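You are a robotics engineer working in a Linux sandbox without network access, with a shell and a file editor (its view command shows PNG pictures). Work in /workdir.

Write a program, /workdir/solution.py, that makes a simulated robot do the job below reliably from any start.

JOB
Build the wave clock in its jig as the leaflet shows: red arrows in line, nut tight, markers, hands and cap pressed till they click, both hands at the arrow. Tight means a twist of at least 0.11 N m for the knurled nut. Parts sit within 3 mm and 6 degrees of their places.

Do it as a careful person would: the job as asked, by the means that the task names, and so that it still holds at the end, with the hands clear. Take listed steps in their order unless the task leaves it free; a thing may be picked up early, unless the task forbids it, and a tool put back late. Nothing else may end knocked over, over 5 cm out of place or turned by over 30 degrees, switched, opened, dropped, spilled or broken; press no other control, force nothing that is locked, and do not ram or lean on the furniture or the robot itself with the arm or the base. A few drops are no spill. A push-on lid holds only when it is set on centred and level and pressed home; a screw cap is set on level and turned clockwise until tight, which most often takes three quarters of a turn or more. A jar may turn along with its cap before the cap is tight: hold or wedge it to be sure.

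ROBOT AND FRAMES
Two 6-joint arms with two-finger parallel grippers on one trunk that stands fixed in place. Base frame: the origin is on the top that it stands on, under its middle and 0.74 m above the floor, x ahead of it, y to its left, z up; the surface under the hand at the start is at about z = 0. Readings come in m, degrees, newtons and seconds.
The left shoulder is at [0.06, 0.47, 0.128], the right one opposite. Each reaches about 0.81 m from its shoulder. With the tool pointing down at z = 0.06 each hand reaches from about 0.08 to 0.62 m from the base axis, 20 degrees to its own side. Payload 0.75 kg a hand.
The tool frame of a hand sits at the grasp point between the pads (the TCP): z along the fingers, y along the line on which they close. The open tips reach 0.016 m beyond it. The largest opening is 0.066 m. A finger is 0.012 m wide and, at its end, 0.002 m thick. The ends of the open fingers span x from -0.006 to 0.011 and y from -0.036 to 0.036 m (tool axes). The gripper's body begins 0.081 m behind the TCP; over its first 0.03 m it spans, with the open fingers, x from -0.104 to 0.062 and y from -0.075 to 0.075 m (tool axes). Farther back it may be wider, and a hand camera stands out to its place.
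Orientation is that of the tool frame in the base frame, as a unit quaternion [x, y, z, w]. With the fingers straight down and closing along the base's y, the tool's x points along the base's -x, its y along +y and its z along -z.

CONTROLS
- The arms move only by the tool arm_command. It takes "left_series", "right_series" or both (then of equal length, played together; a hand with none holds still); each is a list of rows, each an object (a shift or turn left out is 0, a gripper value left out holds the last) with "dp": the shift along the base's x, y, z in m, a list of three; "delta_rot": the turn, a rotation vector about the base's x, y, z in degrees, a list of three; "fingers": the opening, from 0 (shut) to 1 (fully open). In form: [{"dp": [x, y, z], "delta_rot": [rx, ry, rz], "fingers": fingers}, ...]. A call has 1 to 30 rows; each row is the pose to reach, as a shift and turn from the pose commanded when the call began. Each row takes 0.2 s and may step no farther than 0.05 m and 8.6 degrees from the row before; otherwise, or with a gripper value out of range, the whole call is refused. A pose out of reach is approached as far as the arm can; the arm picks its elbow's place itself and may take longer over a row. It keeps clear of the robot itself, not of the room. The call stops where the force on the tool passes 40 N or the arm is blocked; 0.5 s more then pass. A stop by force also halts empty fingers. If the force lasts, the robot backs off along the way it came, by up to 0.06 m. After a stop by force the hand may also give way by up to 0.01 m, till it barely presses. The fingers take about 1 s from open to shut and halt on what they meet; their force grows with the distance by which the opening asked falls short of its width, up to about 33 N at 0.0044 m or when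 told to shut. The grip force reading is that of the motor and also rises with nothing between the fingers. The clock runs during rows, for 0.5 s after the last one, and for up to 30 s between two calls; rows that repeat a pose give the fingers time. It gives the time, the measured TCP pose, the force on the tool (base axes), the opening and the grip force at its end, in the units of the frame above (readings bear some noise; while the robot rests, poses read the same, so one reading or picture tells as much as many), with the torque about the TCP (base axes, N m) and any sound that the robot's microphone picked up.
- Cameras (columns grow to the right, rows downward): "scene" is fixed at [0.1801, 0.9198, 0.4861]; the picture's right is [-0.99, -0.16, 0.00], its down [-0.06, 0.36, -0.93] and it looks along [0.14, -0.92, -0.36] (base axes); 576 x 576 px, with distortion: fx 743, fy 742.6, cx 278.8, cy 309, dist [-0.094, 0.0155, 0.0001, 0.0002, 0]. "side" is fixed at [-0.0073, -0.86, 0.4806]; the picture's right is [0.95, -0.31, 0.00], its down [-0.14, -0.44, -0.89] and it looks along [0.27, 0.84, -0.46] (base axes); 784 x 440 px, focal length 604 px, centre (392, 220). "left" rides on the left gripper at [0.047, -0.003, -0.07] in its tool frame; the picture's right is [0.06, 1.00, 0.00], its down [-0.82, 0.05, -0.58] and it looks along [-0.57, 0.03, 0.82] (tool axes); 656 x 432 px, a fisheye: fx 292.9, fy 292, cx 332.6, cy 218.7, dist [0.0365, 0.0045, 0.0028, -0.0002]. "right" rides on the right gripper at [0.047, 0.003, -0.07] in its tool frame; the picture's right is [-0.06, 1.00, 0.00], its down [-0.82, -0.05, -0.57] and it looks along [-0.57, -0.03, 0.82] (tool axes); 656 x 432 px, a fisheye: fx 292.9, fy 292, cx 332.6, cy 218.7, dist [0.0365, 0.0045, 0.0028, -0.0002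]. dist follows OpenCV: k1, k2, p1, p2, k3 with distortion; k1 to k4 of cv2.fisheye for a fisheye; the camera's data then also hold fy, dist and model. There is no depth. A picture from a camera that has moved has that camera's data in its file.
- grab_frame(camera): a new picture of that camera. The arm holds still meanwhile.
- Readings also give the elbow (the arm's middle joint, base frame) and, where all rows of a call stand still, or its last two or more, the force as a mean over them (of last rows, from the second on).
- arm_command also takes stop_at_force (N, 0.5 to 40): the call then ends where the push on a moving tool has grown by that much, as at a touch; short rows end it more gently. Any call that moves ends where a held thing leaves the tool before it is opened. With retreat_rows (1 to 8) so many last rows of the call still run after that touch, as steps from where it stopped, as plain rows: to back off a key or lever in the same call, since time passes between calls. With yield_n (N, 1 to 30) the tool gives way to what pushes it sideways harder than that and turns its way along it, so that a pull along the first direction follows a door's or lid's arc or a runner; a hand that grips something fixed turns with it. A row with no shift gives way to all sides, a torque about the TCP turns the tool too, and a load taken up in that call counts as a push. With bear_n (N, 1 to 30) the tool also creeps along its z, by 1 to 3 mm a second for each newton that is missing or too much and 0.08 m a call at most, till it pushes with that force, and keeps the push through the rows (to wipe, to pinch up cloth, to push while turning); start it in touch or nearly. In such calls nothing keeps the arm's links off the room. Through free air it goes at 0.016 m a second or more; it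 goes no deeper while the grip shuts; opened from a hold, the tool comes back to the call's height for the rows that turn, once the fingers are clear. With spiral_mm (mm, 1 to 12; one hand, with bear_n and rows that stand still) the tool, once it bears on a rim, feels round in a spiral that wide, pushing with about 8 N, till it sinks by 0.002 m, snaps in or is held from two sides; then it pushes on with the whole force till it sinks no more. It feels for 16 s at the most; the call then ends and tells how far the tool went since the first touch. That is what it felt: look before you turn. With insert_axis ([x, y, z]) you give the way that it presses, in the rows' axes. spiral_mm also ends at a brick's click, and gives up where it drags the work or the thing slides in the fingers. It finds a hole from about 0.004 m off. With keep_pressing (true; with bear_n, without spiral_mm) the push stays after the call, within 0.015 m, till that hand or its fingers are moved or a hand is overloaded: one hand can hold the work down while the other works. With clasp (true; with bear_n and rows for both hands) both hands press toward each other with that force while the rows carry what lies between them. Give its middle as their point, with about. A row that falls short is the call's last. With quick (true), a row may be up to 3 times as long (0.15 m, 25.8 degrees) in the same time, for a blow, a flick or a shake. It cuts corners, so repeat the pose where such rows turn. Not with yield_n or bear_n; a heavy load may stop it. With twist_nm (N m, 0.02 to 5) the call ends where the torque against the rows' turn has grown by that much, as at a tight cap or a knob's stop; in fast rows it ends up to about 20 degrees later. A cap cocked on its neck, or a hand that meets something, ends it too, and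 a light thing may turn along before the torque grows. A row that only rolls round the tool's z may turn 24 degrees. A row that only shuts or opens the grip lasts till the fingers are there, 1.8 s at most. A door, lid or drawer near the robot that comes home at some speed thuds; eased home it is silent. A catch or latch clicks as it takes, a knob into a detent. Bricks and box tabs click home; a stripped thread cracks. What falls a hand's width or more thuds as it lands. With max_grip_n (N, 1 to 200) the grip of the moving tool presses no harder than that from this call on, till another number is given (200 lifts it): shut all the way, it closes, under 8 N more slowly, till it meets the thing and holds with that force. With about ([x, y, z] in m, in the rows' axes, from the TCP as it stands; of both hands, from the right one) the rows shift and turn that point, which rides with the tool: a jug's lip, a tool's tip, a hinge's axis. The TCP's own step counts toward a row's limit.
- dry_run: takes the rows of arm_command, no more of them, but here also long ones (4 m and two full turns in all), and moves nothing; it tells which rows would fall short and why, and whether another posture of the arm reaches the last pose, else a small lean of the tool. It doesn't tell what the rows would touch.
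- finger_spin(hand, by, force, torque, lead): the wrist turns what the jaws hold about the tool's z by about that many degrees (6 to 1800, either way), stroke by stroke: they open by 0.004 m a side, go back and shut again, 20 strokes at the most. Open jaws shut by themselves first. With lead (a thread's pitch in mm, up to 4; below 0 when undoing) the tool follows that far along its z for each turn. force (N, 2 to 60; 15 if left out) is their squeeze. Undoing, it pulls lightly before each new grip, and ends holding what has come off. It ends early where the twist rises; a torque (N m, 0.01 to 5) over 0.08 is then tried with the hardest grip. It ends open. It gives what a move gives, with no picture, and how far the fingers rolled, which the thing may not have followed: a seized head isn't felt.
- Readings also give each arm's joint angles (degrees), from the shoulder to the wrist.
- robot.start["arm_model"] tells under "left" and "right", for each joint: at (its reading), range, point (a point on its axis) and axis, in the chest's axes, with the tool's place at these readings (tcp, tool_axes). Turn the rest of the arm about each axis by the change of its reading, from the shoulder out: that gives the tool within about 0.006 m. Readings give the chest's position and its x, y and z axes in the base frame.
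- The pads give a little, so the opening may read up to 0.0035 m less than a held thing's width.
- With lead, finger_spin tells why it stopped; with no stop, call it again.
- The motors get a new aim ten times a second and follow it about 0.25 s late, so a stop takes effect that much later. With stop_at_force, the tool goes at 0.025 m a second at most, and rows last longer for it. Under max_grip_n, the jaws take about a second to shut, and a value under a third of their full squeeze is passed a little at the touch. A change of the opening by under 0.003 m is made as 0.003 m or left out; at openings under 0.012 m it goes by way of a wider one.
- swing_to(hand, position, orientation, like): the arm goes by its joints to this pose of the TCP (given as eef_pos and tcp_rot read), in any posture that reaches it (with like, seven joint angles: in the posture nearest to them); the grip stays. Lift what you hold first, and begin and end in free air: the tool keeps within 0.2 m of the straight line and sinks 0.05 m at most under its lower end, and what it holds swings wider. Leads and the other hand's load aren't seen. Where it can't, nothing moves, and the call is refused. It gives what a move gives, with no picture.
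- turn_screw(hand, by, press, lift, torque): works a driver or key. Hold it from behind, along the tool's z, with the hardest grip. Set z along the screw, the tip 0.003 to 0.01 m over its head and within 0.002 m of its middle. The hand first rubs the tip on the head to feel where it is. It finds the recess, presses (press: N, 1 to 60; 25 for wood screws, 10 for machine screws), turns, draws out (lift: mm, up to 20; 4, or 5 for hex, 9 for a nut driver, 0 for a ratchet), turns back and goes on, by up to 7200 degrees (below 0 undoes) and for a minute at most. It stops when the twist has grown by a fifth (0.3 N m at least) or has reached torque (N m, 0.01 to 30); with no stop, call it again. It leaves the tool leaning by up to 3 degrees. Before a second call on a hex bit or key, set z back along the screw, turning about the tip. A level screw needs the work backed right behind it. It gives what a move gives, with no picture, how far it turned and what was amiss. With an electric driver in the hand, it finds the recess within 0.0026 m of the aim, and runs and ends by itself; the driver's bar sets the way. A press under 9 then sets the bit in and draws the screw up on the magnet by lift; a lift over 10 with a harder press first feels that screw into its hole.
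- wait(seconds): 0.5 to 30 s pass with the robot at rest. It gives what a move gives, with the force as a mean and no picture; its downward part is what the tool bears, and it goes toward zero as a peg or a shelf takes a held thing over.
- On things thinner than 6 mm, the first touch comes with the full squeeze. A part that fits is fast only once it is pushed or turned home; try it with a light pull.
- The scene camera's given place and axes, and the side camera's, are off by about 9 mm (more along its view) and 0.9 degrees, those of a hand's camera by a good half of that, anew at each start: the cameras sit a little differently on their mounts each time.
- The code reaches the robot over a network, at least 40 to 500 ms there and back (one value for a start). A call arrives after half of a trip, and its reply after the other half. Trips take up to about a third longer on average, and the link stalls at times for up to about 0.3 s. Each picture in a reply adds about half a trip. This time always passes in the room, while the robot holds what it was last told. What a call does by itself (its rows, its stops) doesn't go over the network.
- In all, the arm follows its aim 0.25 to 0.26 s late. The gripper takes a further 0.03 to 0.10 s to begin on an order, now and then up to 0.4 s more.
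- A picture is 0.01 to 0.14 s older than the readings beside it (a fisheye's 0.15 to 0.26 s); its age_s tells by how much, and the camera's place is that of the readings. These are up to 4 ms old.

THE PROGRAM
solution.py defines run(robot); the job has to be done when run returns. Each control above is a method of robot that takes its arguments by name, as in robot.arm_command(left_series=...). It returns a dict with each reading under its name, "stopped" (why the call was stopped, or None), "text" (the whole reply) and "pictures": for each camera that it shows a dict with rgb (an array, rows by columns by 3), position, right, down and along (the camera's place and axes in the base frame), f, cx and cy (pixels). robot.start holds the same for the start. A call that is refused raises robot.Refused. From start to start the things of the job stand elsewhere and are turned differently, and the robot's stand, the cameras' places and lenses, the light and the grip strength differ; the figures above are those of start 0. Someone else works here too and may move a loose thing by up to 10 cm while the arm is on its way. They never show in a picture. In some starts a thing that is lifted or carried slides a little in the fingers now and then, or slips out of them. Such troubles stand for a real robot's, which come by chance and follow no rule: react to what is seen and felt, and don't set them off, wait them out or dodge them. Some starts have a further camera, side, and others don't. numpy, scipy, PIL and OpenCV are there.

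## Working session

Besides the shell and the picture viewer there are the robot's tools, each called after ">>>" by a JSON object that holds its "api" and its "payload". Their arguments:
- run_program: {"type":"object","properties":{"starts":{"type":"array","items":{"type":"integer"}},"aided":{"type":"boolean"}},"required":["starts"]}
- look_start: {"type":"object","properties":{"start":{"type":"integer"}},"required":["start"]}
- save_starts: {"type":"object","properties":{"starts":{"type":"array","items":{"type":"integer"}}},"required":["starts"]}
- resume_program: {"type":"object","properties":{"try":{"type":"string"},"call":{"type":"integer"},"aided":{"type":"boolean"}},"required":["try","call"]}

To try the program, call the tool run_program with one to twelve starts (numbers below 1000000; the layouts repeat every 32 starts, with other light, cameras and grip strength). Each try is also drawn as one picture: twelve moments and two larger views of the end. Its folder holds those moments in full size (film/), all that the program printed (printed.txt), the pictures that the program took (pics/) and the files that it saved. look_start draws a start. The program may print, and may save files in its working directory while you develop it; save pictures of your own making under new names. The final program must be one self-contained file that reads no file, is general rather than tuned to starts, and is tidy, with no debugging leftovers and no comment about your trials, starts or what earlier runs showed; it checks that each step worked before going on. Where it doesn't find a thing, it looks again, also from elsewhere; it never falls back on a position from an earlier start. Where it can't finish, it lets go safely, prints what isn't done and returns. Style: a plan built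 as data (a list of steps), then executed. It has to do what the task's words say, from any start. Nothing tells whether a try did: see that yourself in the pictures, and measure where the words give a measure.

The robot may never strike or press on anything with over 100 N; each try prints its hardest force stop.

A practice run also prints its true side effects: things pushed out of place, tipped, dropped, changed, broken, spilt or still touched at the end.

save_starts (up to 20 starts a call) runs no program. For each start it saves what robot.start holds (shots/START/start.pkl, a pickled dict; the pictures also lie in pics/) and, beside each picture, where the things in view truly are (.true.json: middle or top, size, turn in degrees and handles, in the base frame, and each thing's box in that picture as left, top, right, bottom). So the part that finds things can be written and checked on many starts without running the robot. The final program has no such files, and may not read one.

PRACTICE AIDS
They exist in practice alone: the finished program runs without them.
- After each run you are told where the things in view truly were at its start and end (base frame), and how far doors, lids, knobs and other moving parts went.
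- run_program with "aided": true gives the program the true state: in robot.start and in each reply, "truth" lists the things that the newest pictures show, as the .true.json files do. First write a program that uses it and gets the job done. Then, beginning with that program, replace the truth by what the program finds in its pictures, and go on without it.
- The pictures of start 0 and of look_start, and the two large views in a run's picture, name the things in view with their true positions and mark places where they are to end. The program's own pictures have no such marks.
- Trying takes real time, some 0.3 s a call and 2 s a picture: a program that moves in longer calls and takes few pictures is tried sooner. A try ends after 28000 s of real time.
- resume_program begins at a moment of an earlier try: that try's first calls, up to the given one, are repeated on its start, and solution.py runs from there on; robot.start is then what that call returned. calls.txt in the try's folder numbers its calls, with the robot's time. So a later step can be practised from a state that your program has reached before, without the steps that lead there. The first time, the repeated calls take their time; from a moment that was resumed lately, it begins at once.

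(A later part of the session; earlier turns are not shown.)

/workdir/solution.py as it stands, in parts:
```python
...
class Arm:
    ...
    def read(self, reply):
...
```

```bash
cd /workdir; cmp solution.py tmp/solution_ctx16c.py && echo same; ls runs | grep 064; cat dev/endp.py; for d in runs/064_start*; do echo $d snaps $(grep -c "snap" $d/replies.txt) pops $(grep -c "pop" $d/replies.txt); done
```

```text
same
064_start336
064_start337
064_start338
064_start339
064_start340
064_start341
064_start342
064_start343
064_start344
064_start345
064_start346
064_start347
# last three pictures of self-contained runs: python endp.py prefix [k]
import sys,glob,cv2,numpy as np
k=int(sys.argv[2]) if len(sys.argv)>2 else -1
ims=[]
for d in sorted(glob.glob(f'/workdir/runs/{sys.argv[1]}*')):
    P=sorted(glob.glob(d+'/pics/*_left.png'),key=lambda p:int(p.split('/')[-1].split('_')[0]))[-3:]
    im=cv2.imread(P[k]); 
    b,g,r=[im[...,i].astype(float) for i in range(3)]
    m=((r>1.0*g)&(b>0.85*g)&(im.mean(2)>110)).astype(np.uint8)
    n,l,s,c=cv2.connectedComponentsWithStats(cv2.morphologyEx(m,cv2.MORPH_CLOSE,np.ones((9,9))))
    im=cv2.copyMakeBorder(im,100,100,100,100,cv2.BORDER_CONSTANT)[90:90+320,100+170:100+490].copy()
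    cv2.putText(im,d.split('/')[-1],(4,20),0,0.5,(255,0,255),1); ims.append(im)
while len(ims)%4: ims.append(ims[0]*0)
cv2.imwrite('/workdir/tmp/m.png',np.vstack([np.hstack(ims[i:i+4]) for i in range(0,len(ims),4)]))
runs/064_start336 snaps pops
runs/064_start337 snaps pops
runs/064_start338 snaps pops
runs/064_start339 snaps pops
runs/064_start340 snaps pops
runs/064_start341 snaps pops
runs/064_start342 snaps pops
runs/064_start343 snaps pops
runs/064_start344 snaps pops
runs/064_start345 snaps pops
runs/064_start346 snaps pops
runs/064_start347 snaps popsgrep: runs/064_start336/replies.txt: No such file or directory
grep: runs/064_start336/replies.txt: No such file or directory
grep: runs/064_start337/replies.txt: No such file or directory
grep: runs/064_start337/replies.txt: No such file or directory
grep: runs/064_start338/replies.txt: No such file or directory
grep: runs/064_start338/replies.txt: No such file or directory
grep: runs/064_start339/replies.txt: No such file or directory
grep: runs/064_start339/replies.txt: No such file or directory
grep: runs/064_start340/replies.txt: No such file or directory
grep: runs/064_start340/replies.txt: No such file or directory
grep: runs/064_start341/replies.txt: No such file or directory
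grep: runs/064_start341/replies.txt: No such file or directory
grep: runs/064_start342/replies.txt: No such file or directory
grep: runs/064_start342/replies.txt: No such file or directory
grep: runs/064_start343/replies.txt: No such file or directory
grep: runs/064_start343/replies.txt: No such file or directory
grep: runs/064_start344/replies.txt: No such file or directory
grep: runs/064_start344/replies.txt: No such file or directory
grep: runs/064_start345/replies.txt: No such file or directory
grep: runs/064_start345/replies.txt: No such file or directory
grep: runs/064_start346/replies.txt: No such file or directory
grep: runs/064_start346/replies.txt: No such file or directory
grep: runs/064_start347/replies.txt: No such file or directory
grep: runs/064_start347/replies.txt: No such file or directory
```

```bash
cd /workdir/dev; rm -f ../tmp/m.png; python3 endp.py 064 0; ls -la ../tmp/m.png; ls ../runs/064_start336 | head -30
```

```text
-rw-r--r-- 1 agent agent 2007859 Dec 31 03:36 ../tmp/m.png
calls.txt
film
film.png
pics
printed.txt
solution.py
```

View /workdir/tmp/m.png

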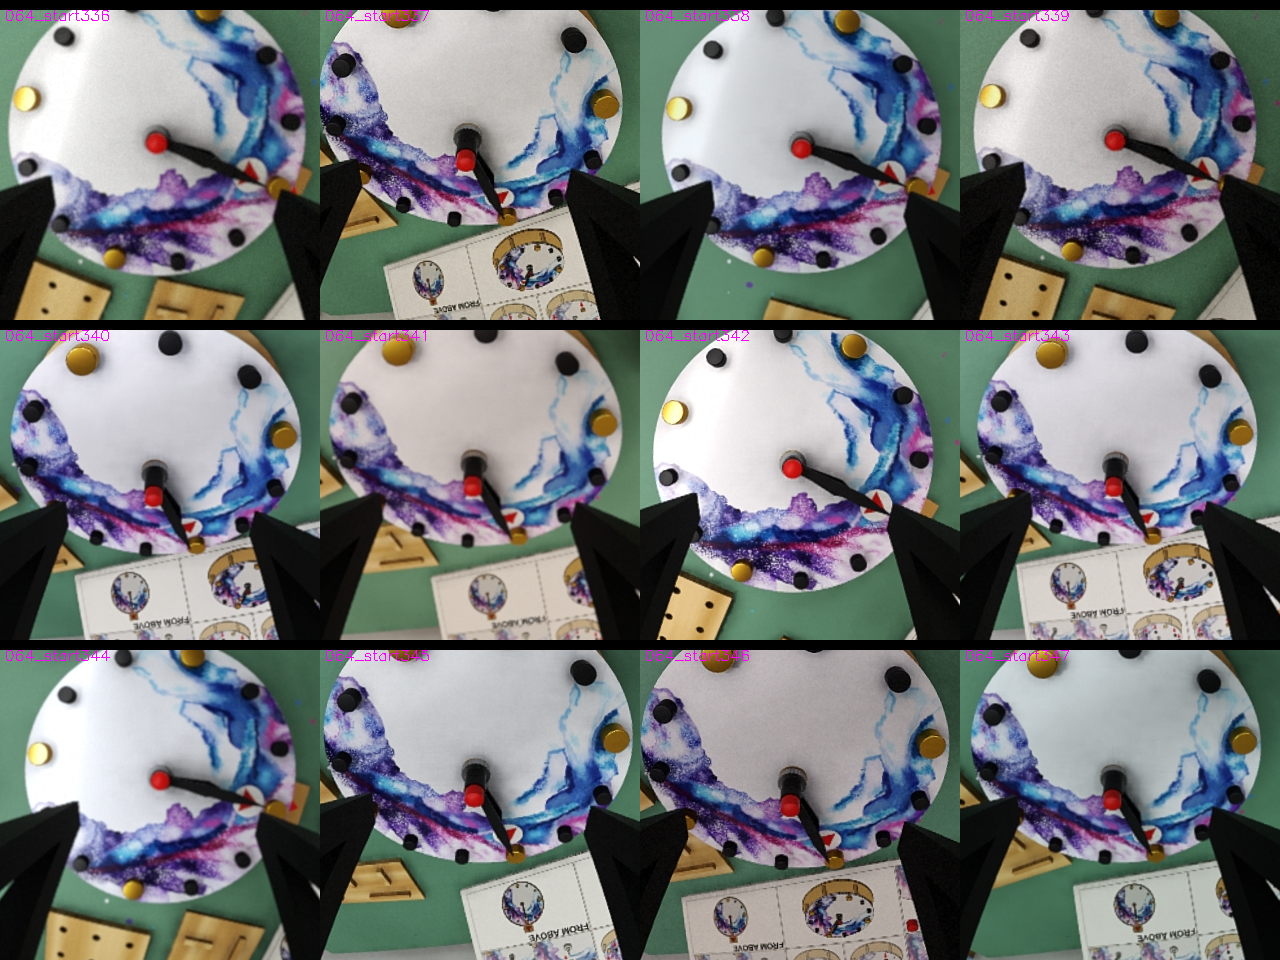

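```bash
cd /workdir; head -20 runs/064_start336/calls.txt | cut -c1-300; echo ...; wc -l runs/064_start*/calls.txt; for d in runs/064_start*; do echo "== $d"; cat $d/printed.txt | cut -c1-200; done
```

```text
1 2.2 s arm_command
2 4.5 s arm_command
3 4.7 s grab_frame
4 7.2 s arm_command
5 7.4 s grab_frame
6 9.8 s arm_command
7 12.1 s arm_command
8 12.3 s grab_frame
9 14.7 s arm_command
10 14.9 s grab_frame
11 18.6 s arm_command
12 18.8 s grab_frame
13 22.2 s arm_command
14 22.5 s grab_frame
15 28.1 s arm_command
16 28.4 s grab_frame
17 35.3 s arm_command
18 37.8 s arm_command
19 38.0 s grab_frame
20 42.5 s arm_command
...
   867 runs/064_start336/calls.txt
   960 runs/064_start337/calls.txt
  1009 runs/064_start338/calls.txt
   962 runs/064_start339/calls.txt
   914 runs/064_start340/calls.txt
   834 runs/064_start341/calls.txt
   980 runs/064_start342/calls.txt
   873 runs/064_start343/calls.txt
   854 runs/064_start344/calls.txt
   928 runs/064_start345/calls.txt
   951 runs/064_start346/calls.txt
   807 runs/064_start347/calls.txt
 10939 total
== runs/064_start336
The clock is built.
== runs/064_start337
Setback: no hand can bring the large marker to its place.
The clock is built.
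== runs/064_start338
Setback: the right arm was stopped: out of reach.
The clock is built.
== runs/064_start339
The clock is built.
== runs/064_start340
The clock is built.
== runs/064_start341
The clock is built.
== runs/064_start342
Setback: the knurled nut does not go over the shaft.
Setback: the left arm has no clear way to [0.291 0.187 0.095].
Setback: the left arm has no clear way to [0.291 0.187 0.095].
The clock is built.
== runs/064_start343
The clock is built.
== runs/064_start344
Setback: the large marker is no longer where it was seen.
The clock is built.
== runs/064_start345
Setback: the large marker is no longer where it was seen.
The clock is built.
== runs/064_start346
Setback: the small marker is no longer where it was seen.
The clock is built.
== runs/064_start347
Setback: the rubber washer does not go over the shaft.
Setback: the small marker has not gone in.
The clock is built.
```

```bash
cd /workdir; ls runs/064_start336/film; python3 - <<'E'
import glob,cv2,numpy as np
for d in sorted(glob.glob('/workdir/runs/064_start*'))[:1]:
    im=cv2.imread(d+'/film.png'); print(im.shape)
    for p in sorted(glob.glob(d+'/film/*'))[-4:]:
        i=cv2.imread(p); print(p, None if i is None else i.shape)
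E
cd dev; python3 endp.py 064 2; cp ../tmp/m.png ../tmp/m_last.png; python3 endp.py 064 1; cp ../tmp/m.png ../tmp/m_mid.png
```

```text
00_0s.png
01_60s.png
02_120s.png
03_194s.png
04_315s.png
05_495s.png
06_774s.png
07_959s.png
08_1189s.png
09_1466s.png
10_1806s.png
11_2123s.png
(1000, 1280, 3)
/workdir/runs/064_start336/film/08_1189s.png (400, 640, 3)
/workdir/runs/064_start336/film/09_1466s.png (400, 640, 3)
/workdir/runs/064_start336/film/10_1806s.png (400, 640, 3)
/workdir/runs/064_start336/film/11_2123s.png (400, 640, 3)
```

View /workdir/runs/064_start347/film.png

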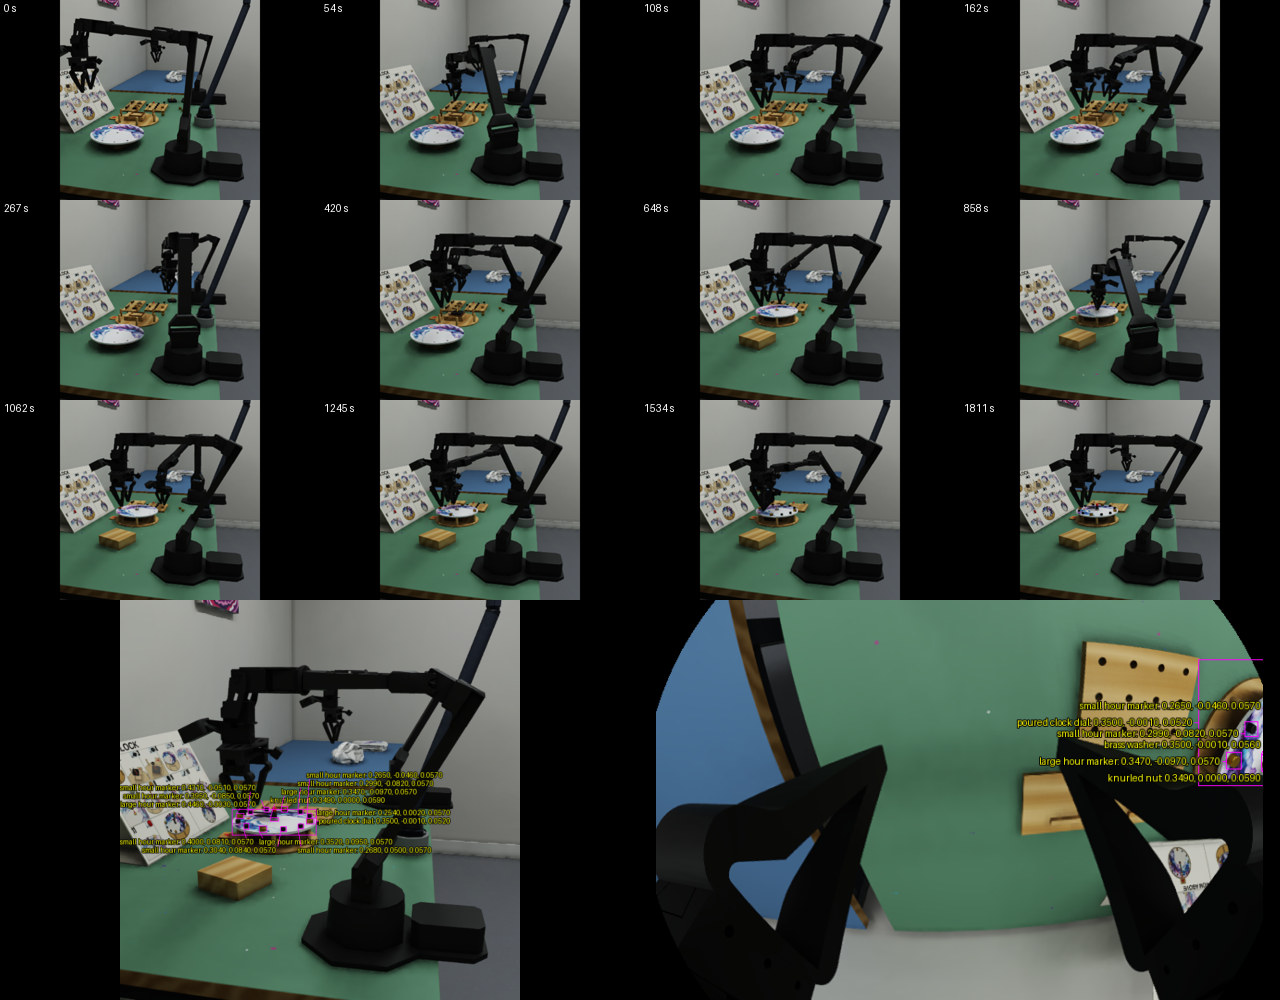

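View /workdir/tmp/m_last.png

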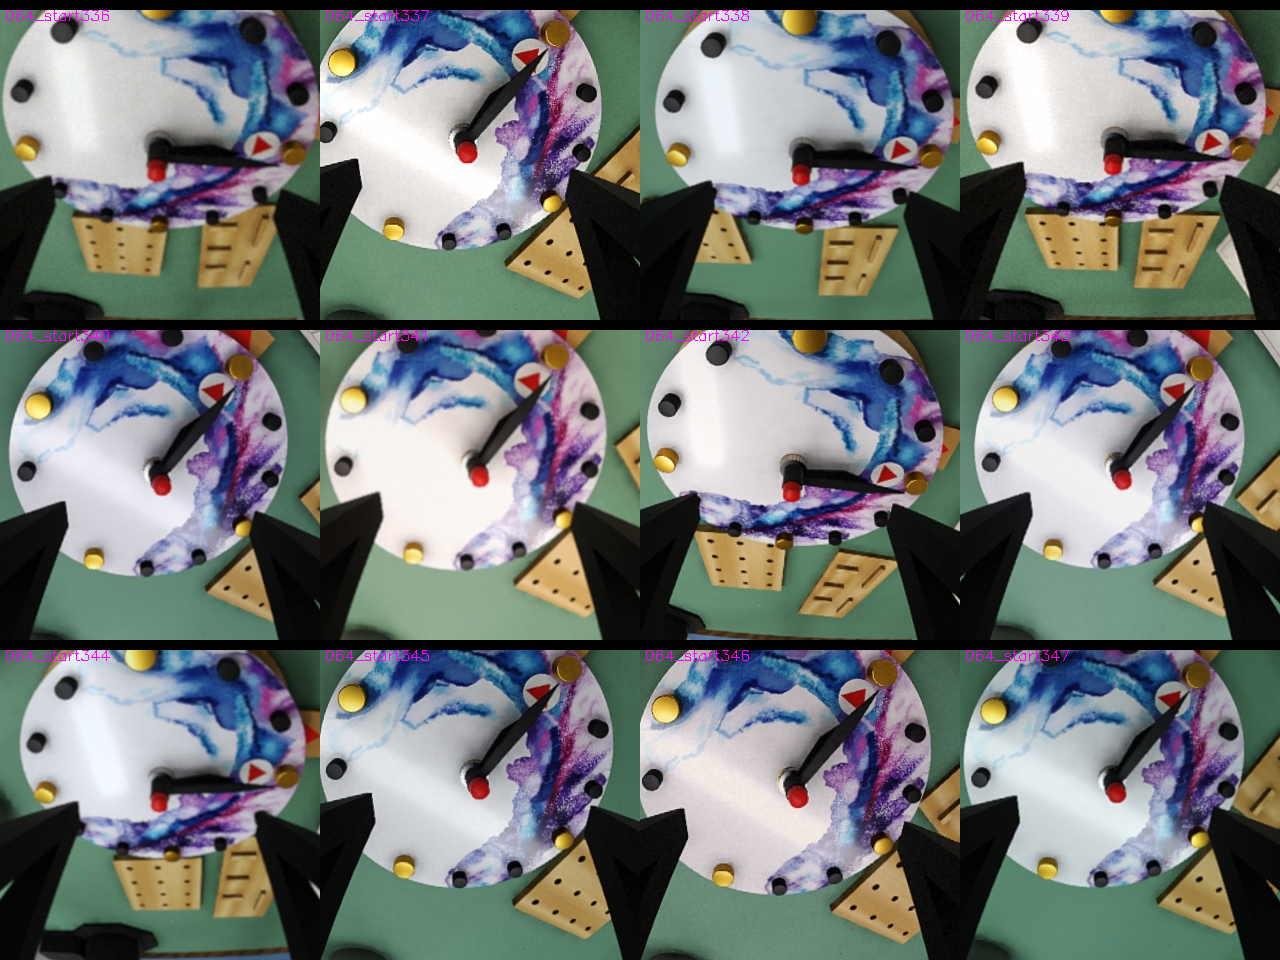

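```bash
cd /workdir; grep -n "The clock is built" -B25 -A15 solution.py | sed -n 1,110p; python3 -c "import ast,sys; ast.parse(open('solution.py').read()); print('ok')"; grep -nE "open\(|pickle|truth|imwrite|imread" solution.py | head
```

```text
2391-                 ('left arm calibrated', self.calibrate_left),
2392-                 ('right arm calibrated', self.calibrate_right),
2393-                 ('parts found', self.take_in_bench),
2394-                 ('movement in the pocket', self.fit_movement),
2395-                 ('rubber washer on the shaft', partial(self.thread, RUBBER, MOVEMENT_TOP + 0.006)),
2396-                 ('rubber washer down', partial(self.tamp, RUBBER, MOVEMENT_TOP)),
2397-                 ('room for the dial', self.clear_jig),
2398-                 ('dial on the posts, arrows in line', self.fit_dial),
2399-                 ('brass washer on the shaft', partial(self.thread, BRASS, FACE + 0.006)),
2400-                 ('brass washer down', partial(self.tamp, BRASS, FACE)),
2401-                 ('nut on the shaft', partial(self.thread, NUT, SHOULDER_TOP)),
2402-                 ('nut tight', self.tighten_nut)]
2403-        steps += [(f'marker clicked in at {hour}', partial(self.fit_markers, MARKER_ORDER[:k + 1])) for k, hour in enumerate(MARKER_ORDER)]
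2404-        steps += [(f'{kind.name} clicked on', partial(self.fit_on_shaft, kind)) for kind in (HOUR, MINUTE, CAP)]
2405-        return steps + [('clock looked over', self.check_clock)]
2406-
2407-
2408-def run(robot):
2409-    job = Job(robot)
2410-    steps = job.plan()
2411-    try:
2412-        while steps and job.attempt(steps[0][1]):
2413-            steps.pop(0)
2414-    finally:
2415-        job.stand_down()
2416:    print('Not done: ' + '; '.join(name for name, _ in steps) + '.' if steps else 'The clock is built.')
ok
```

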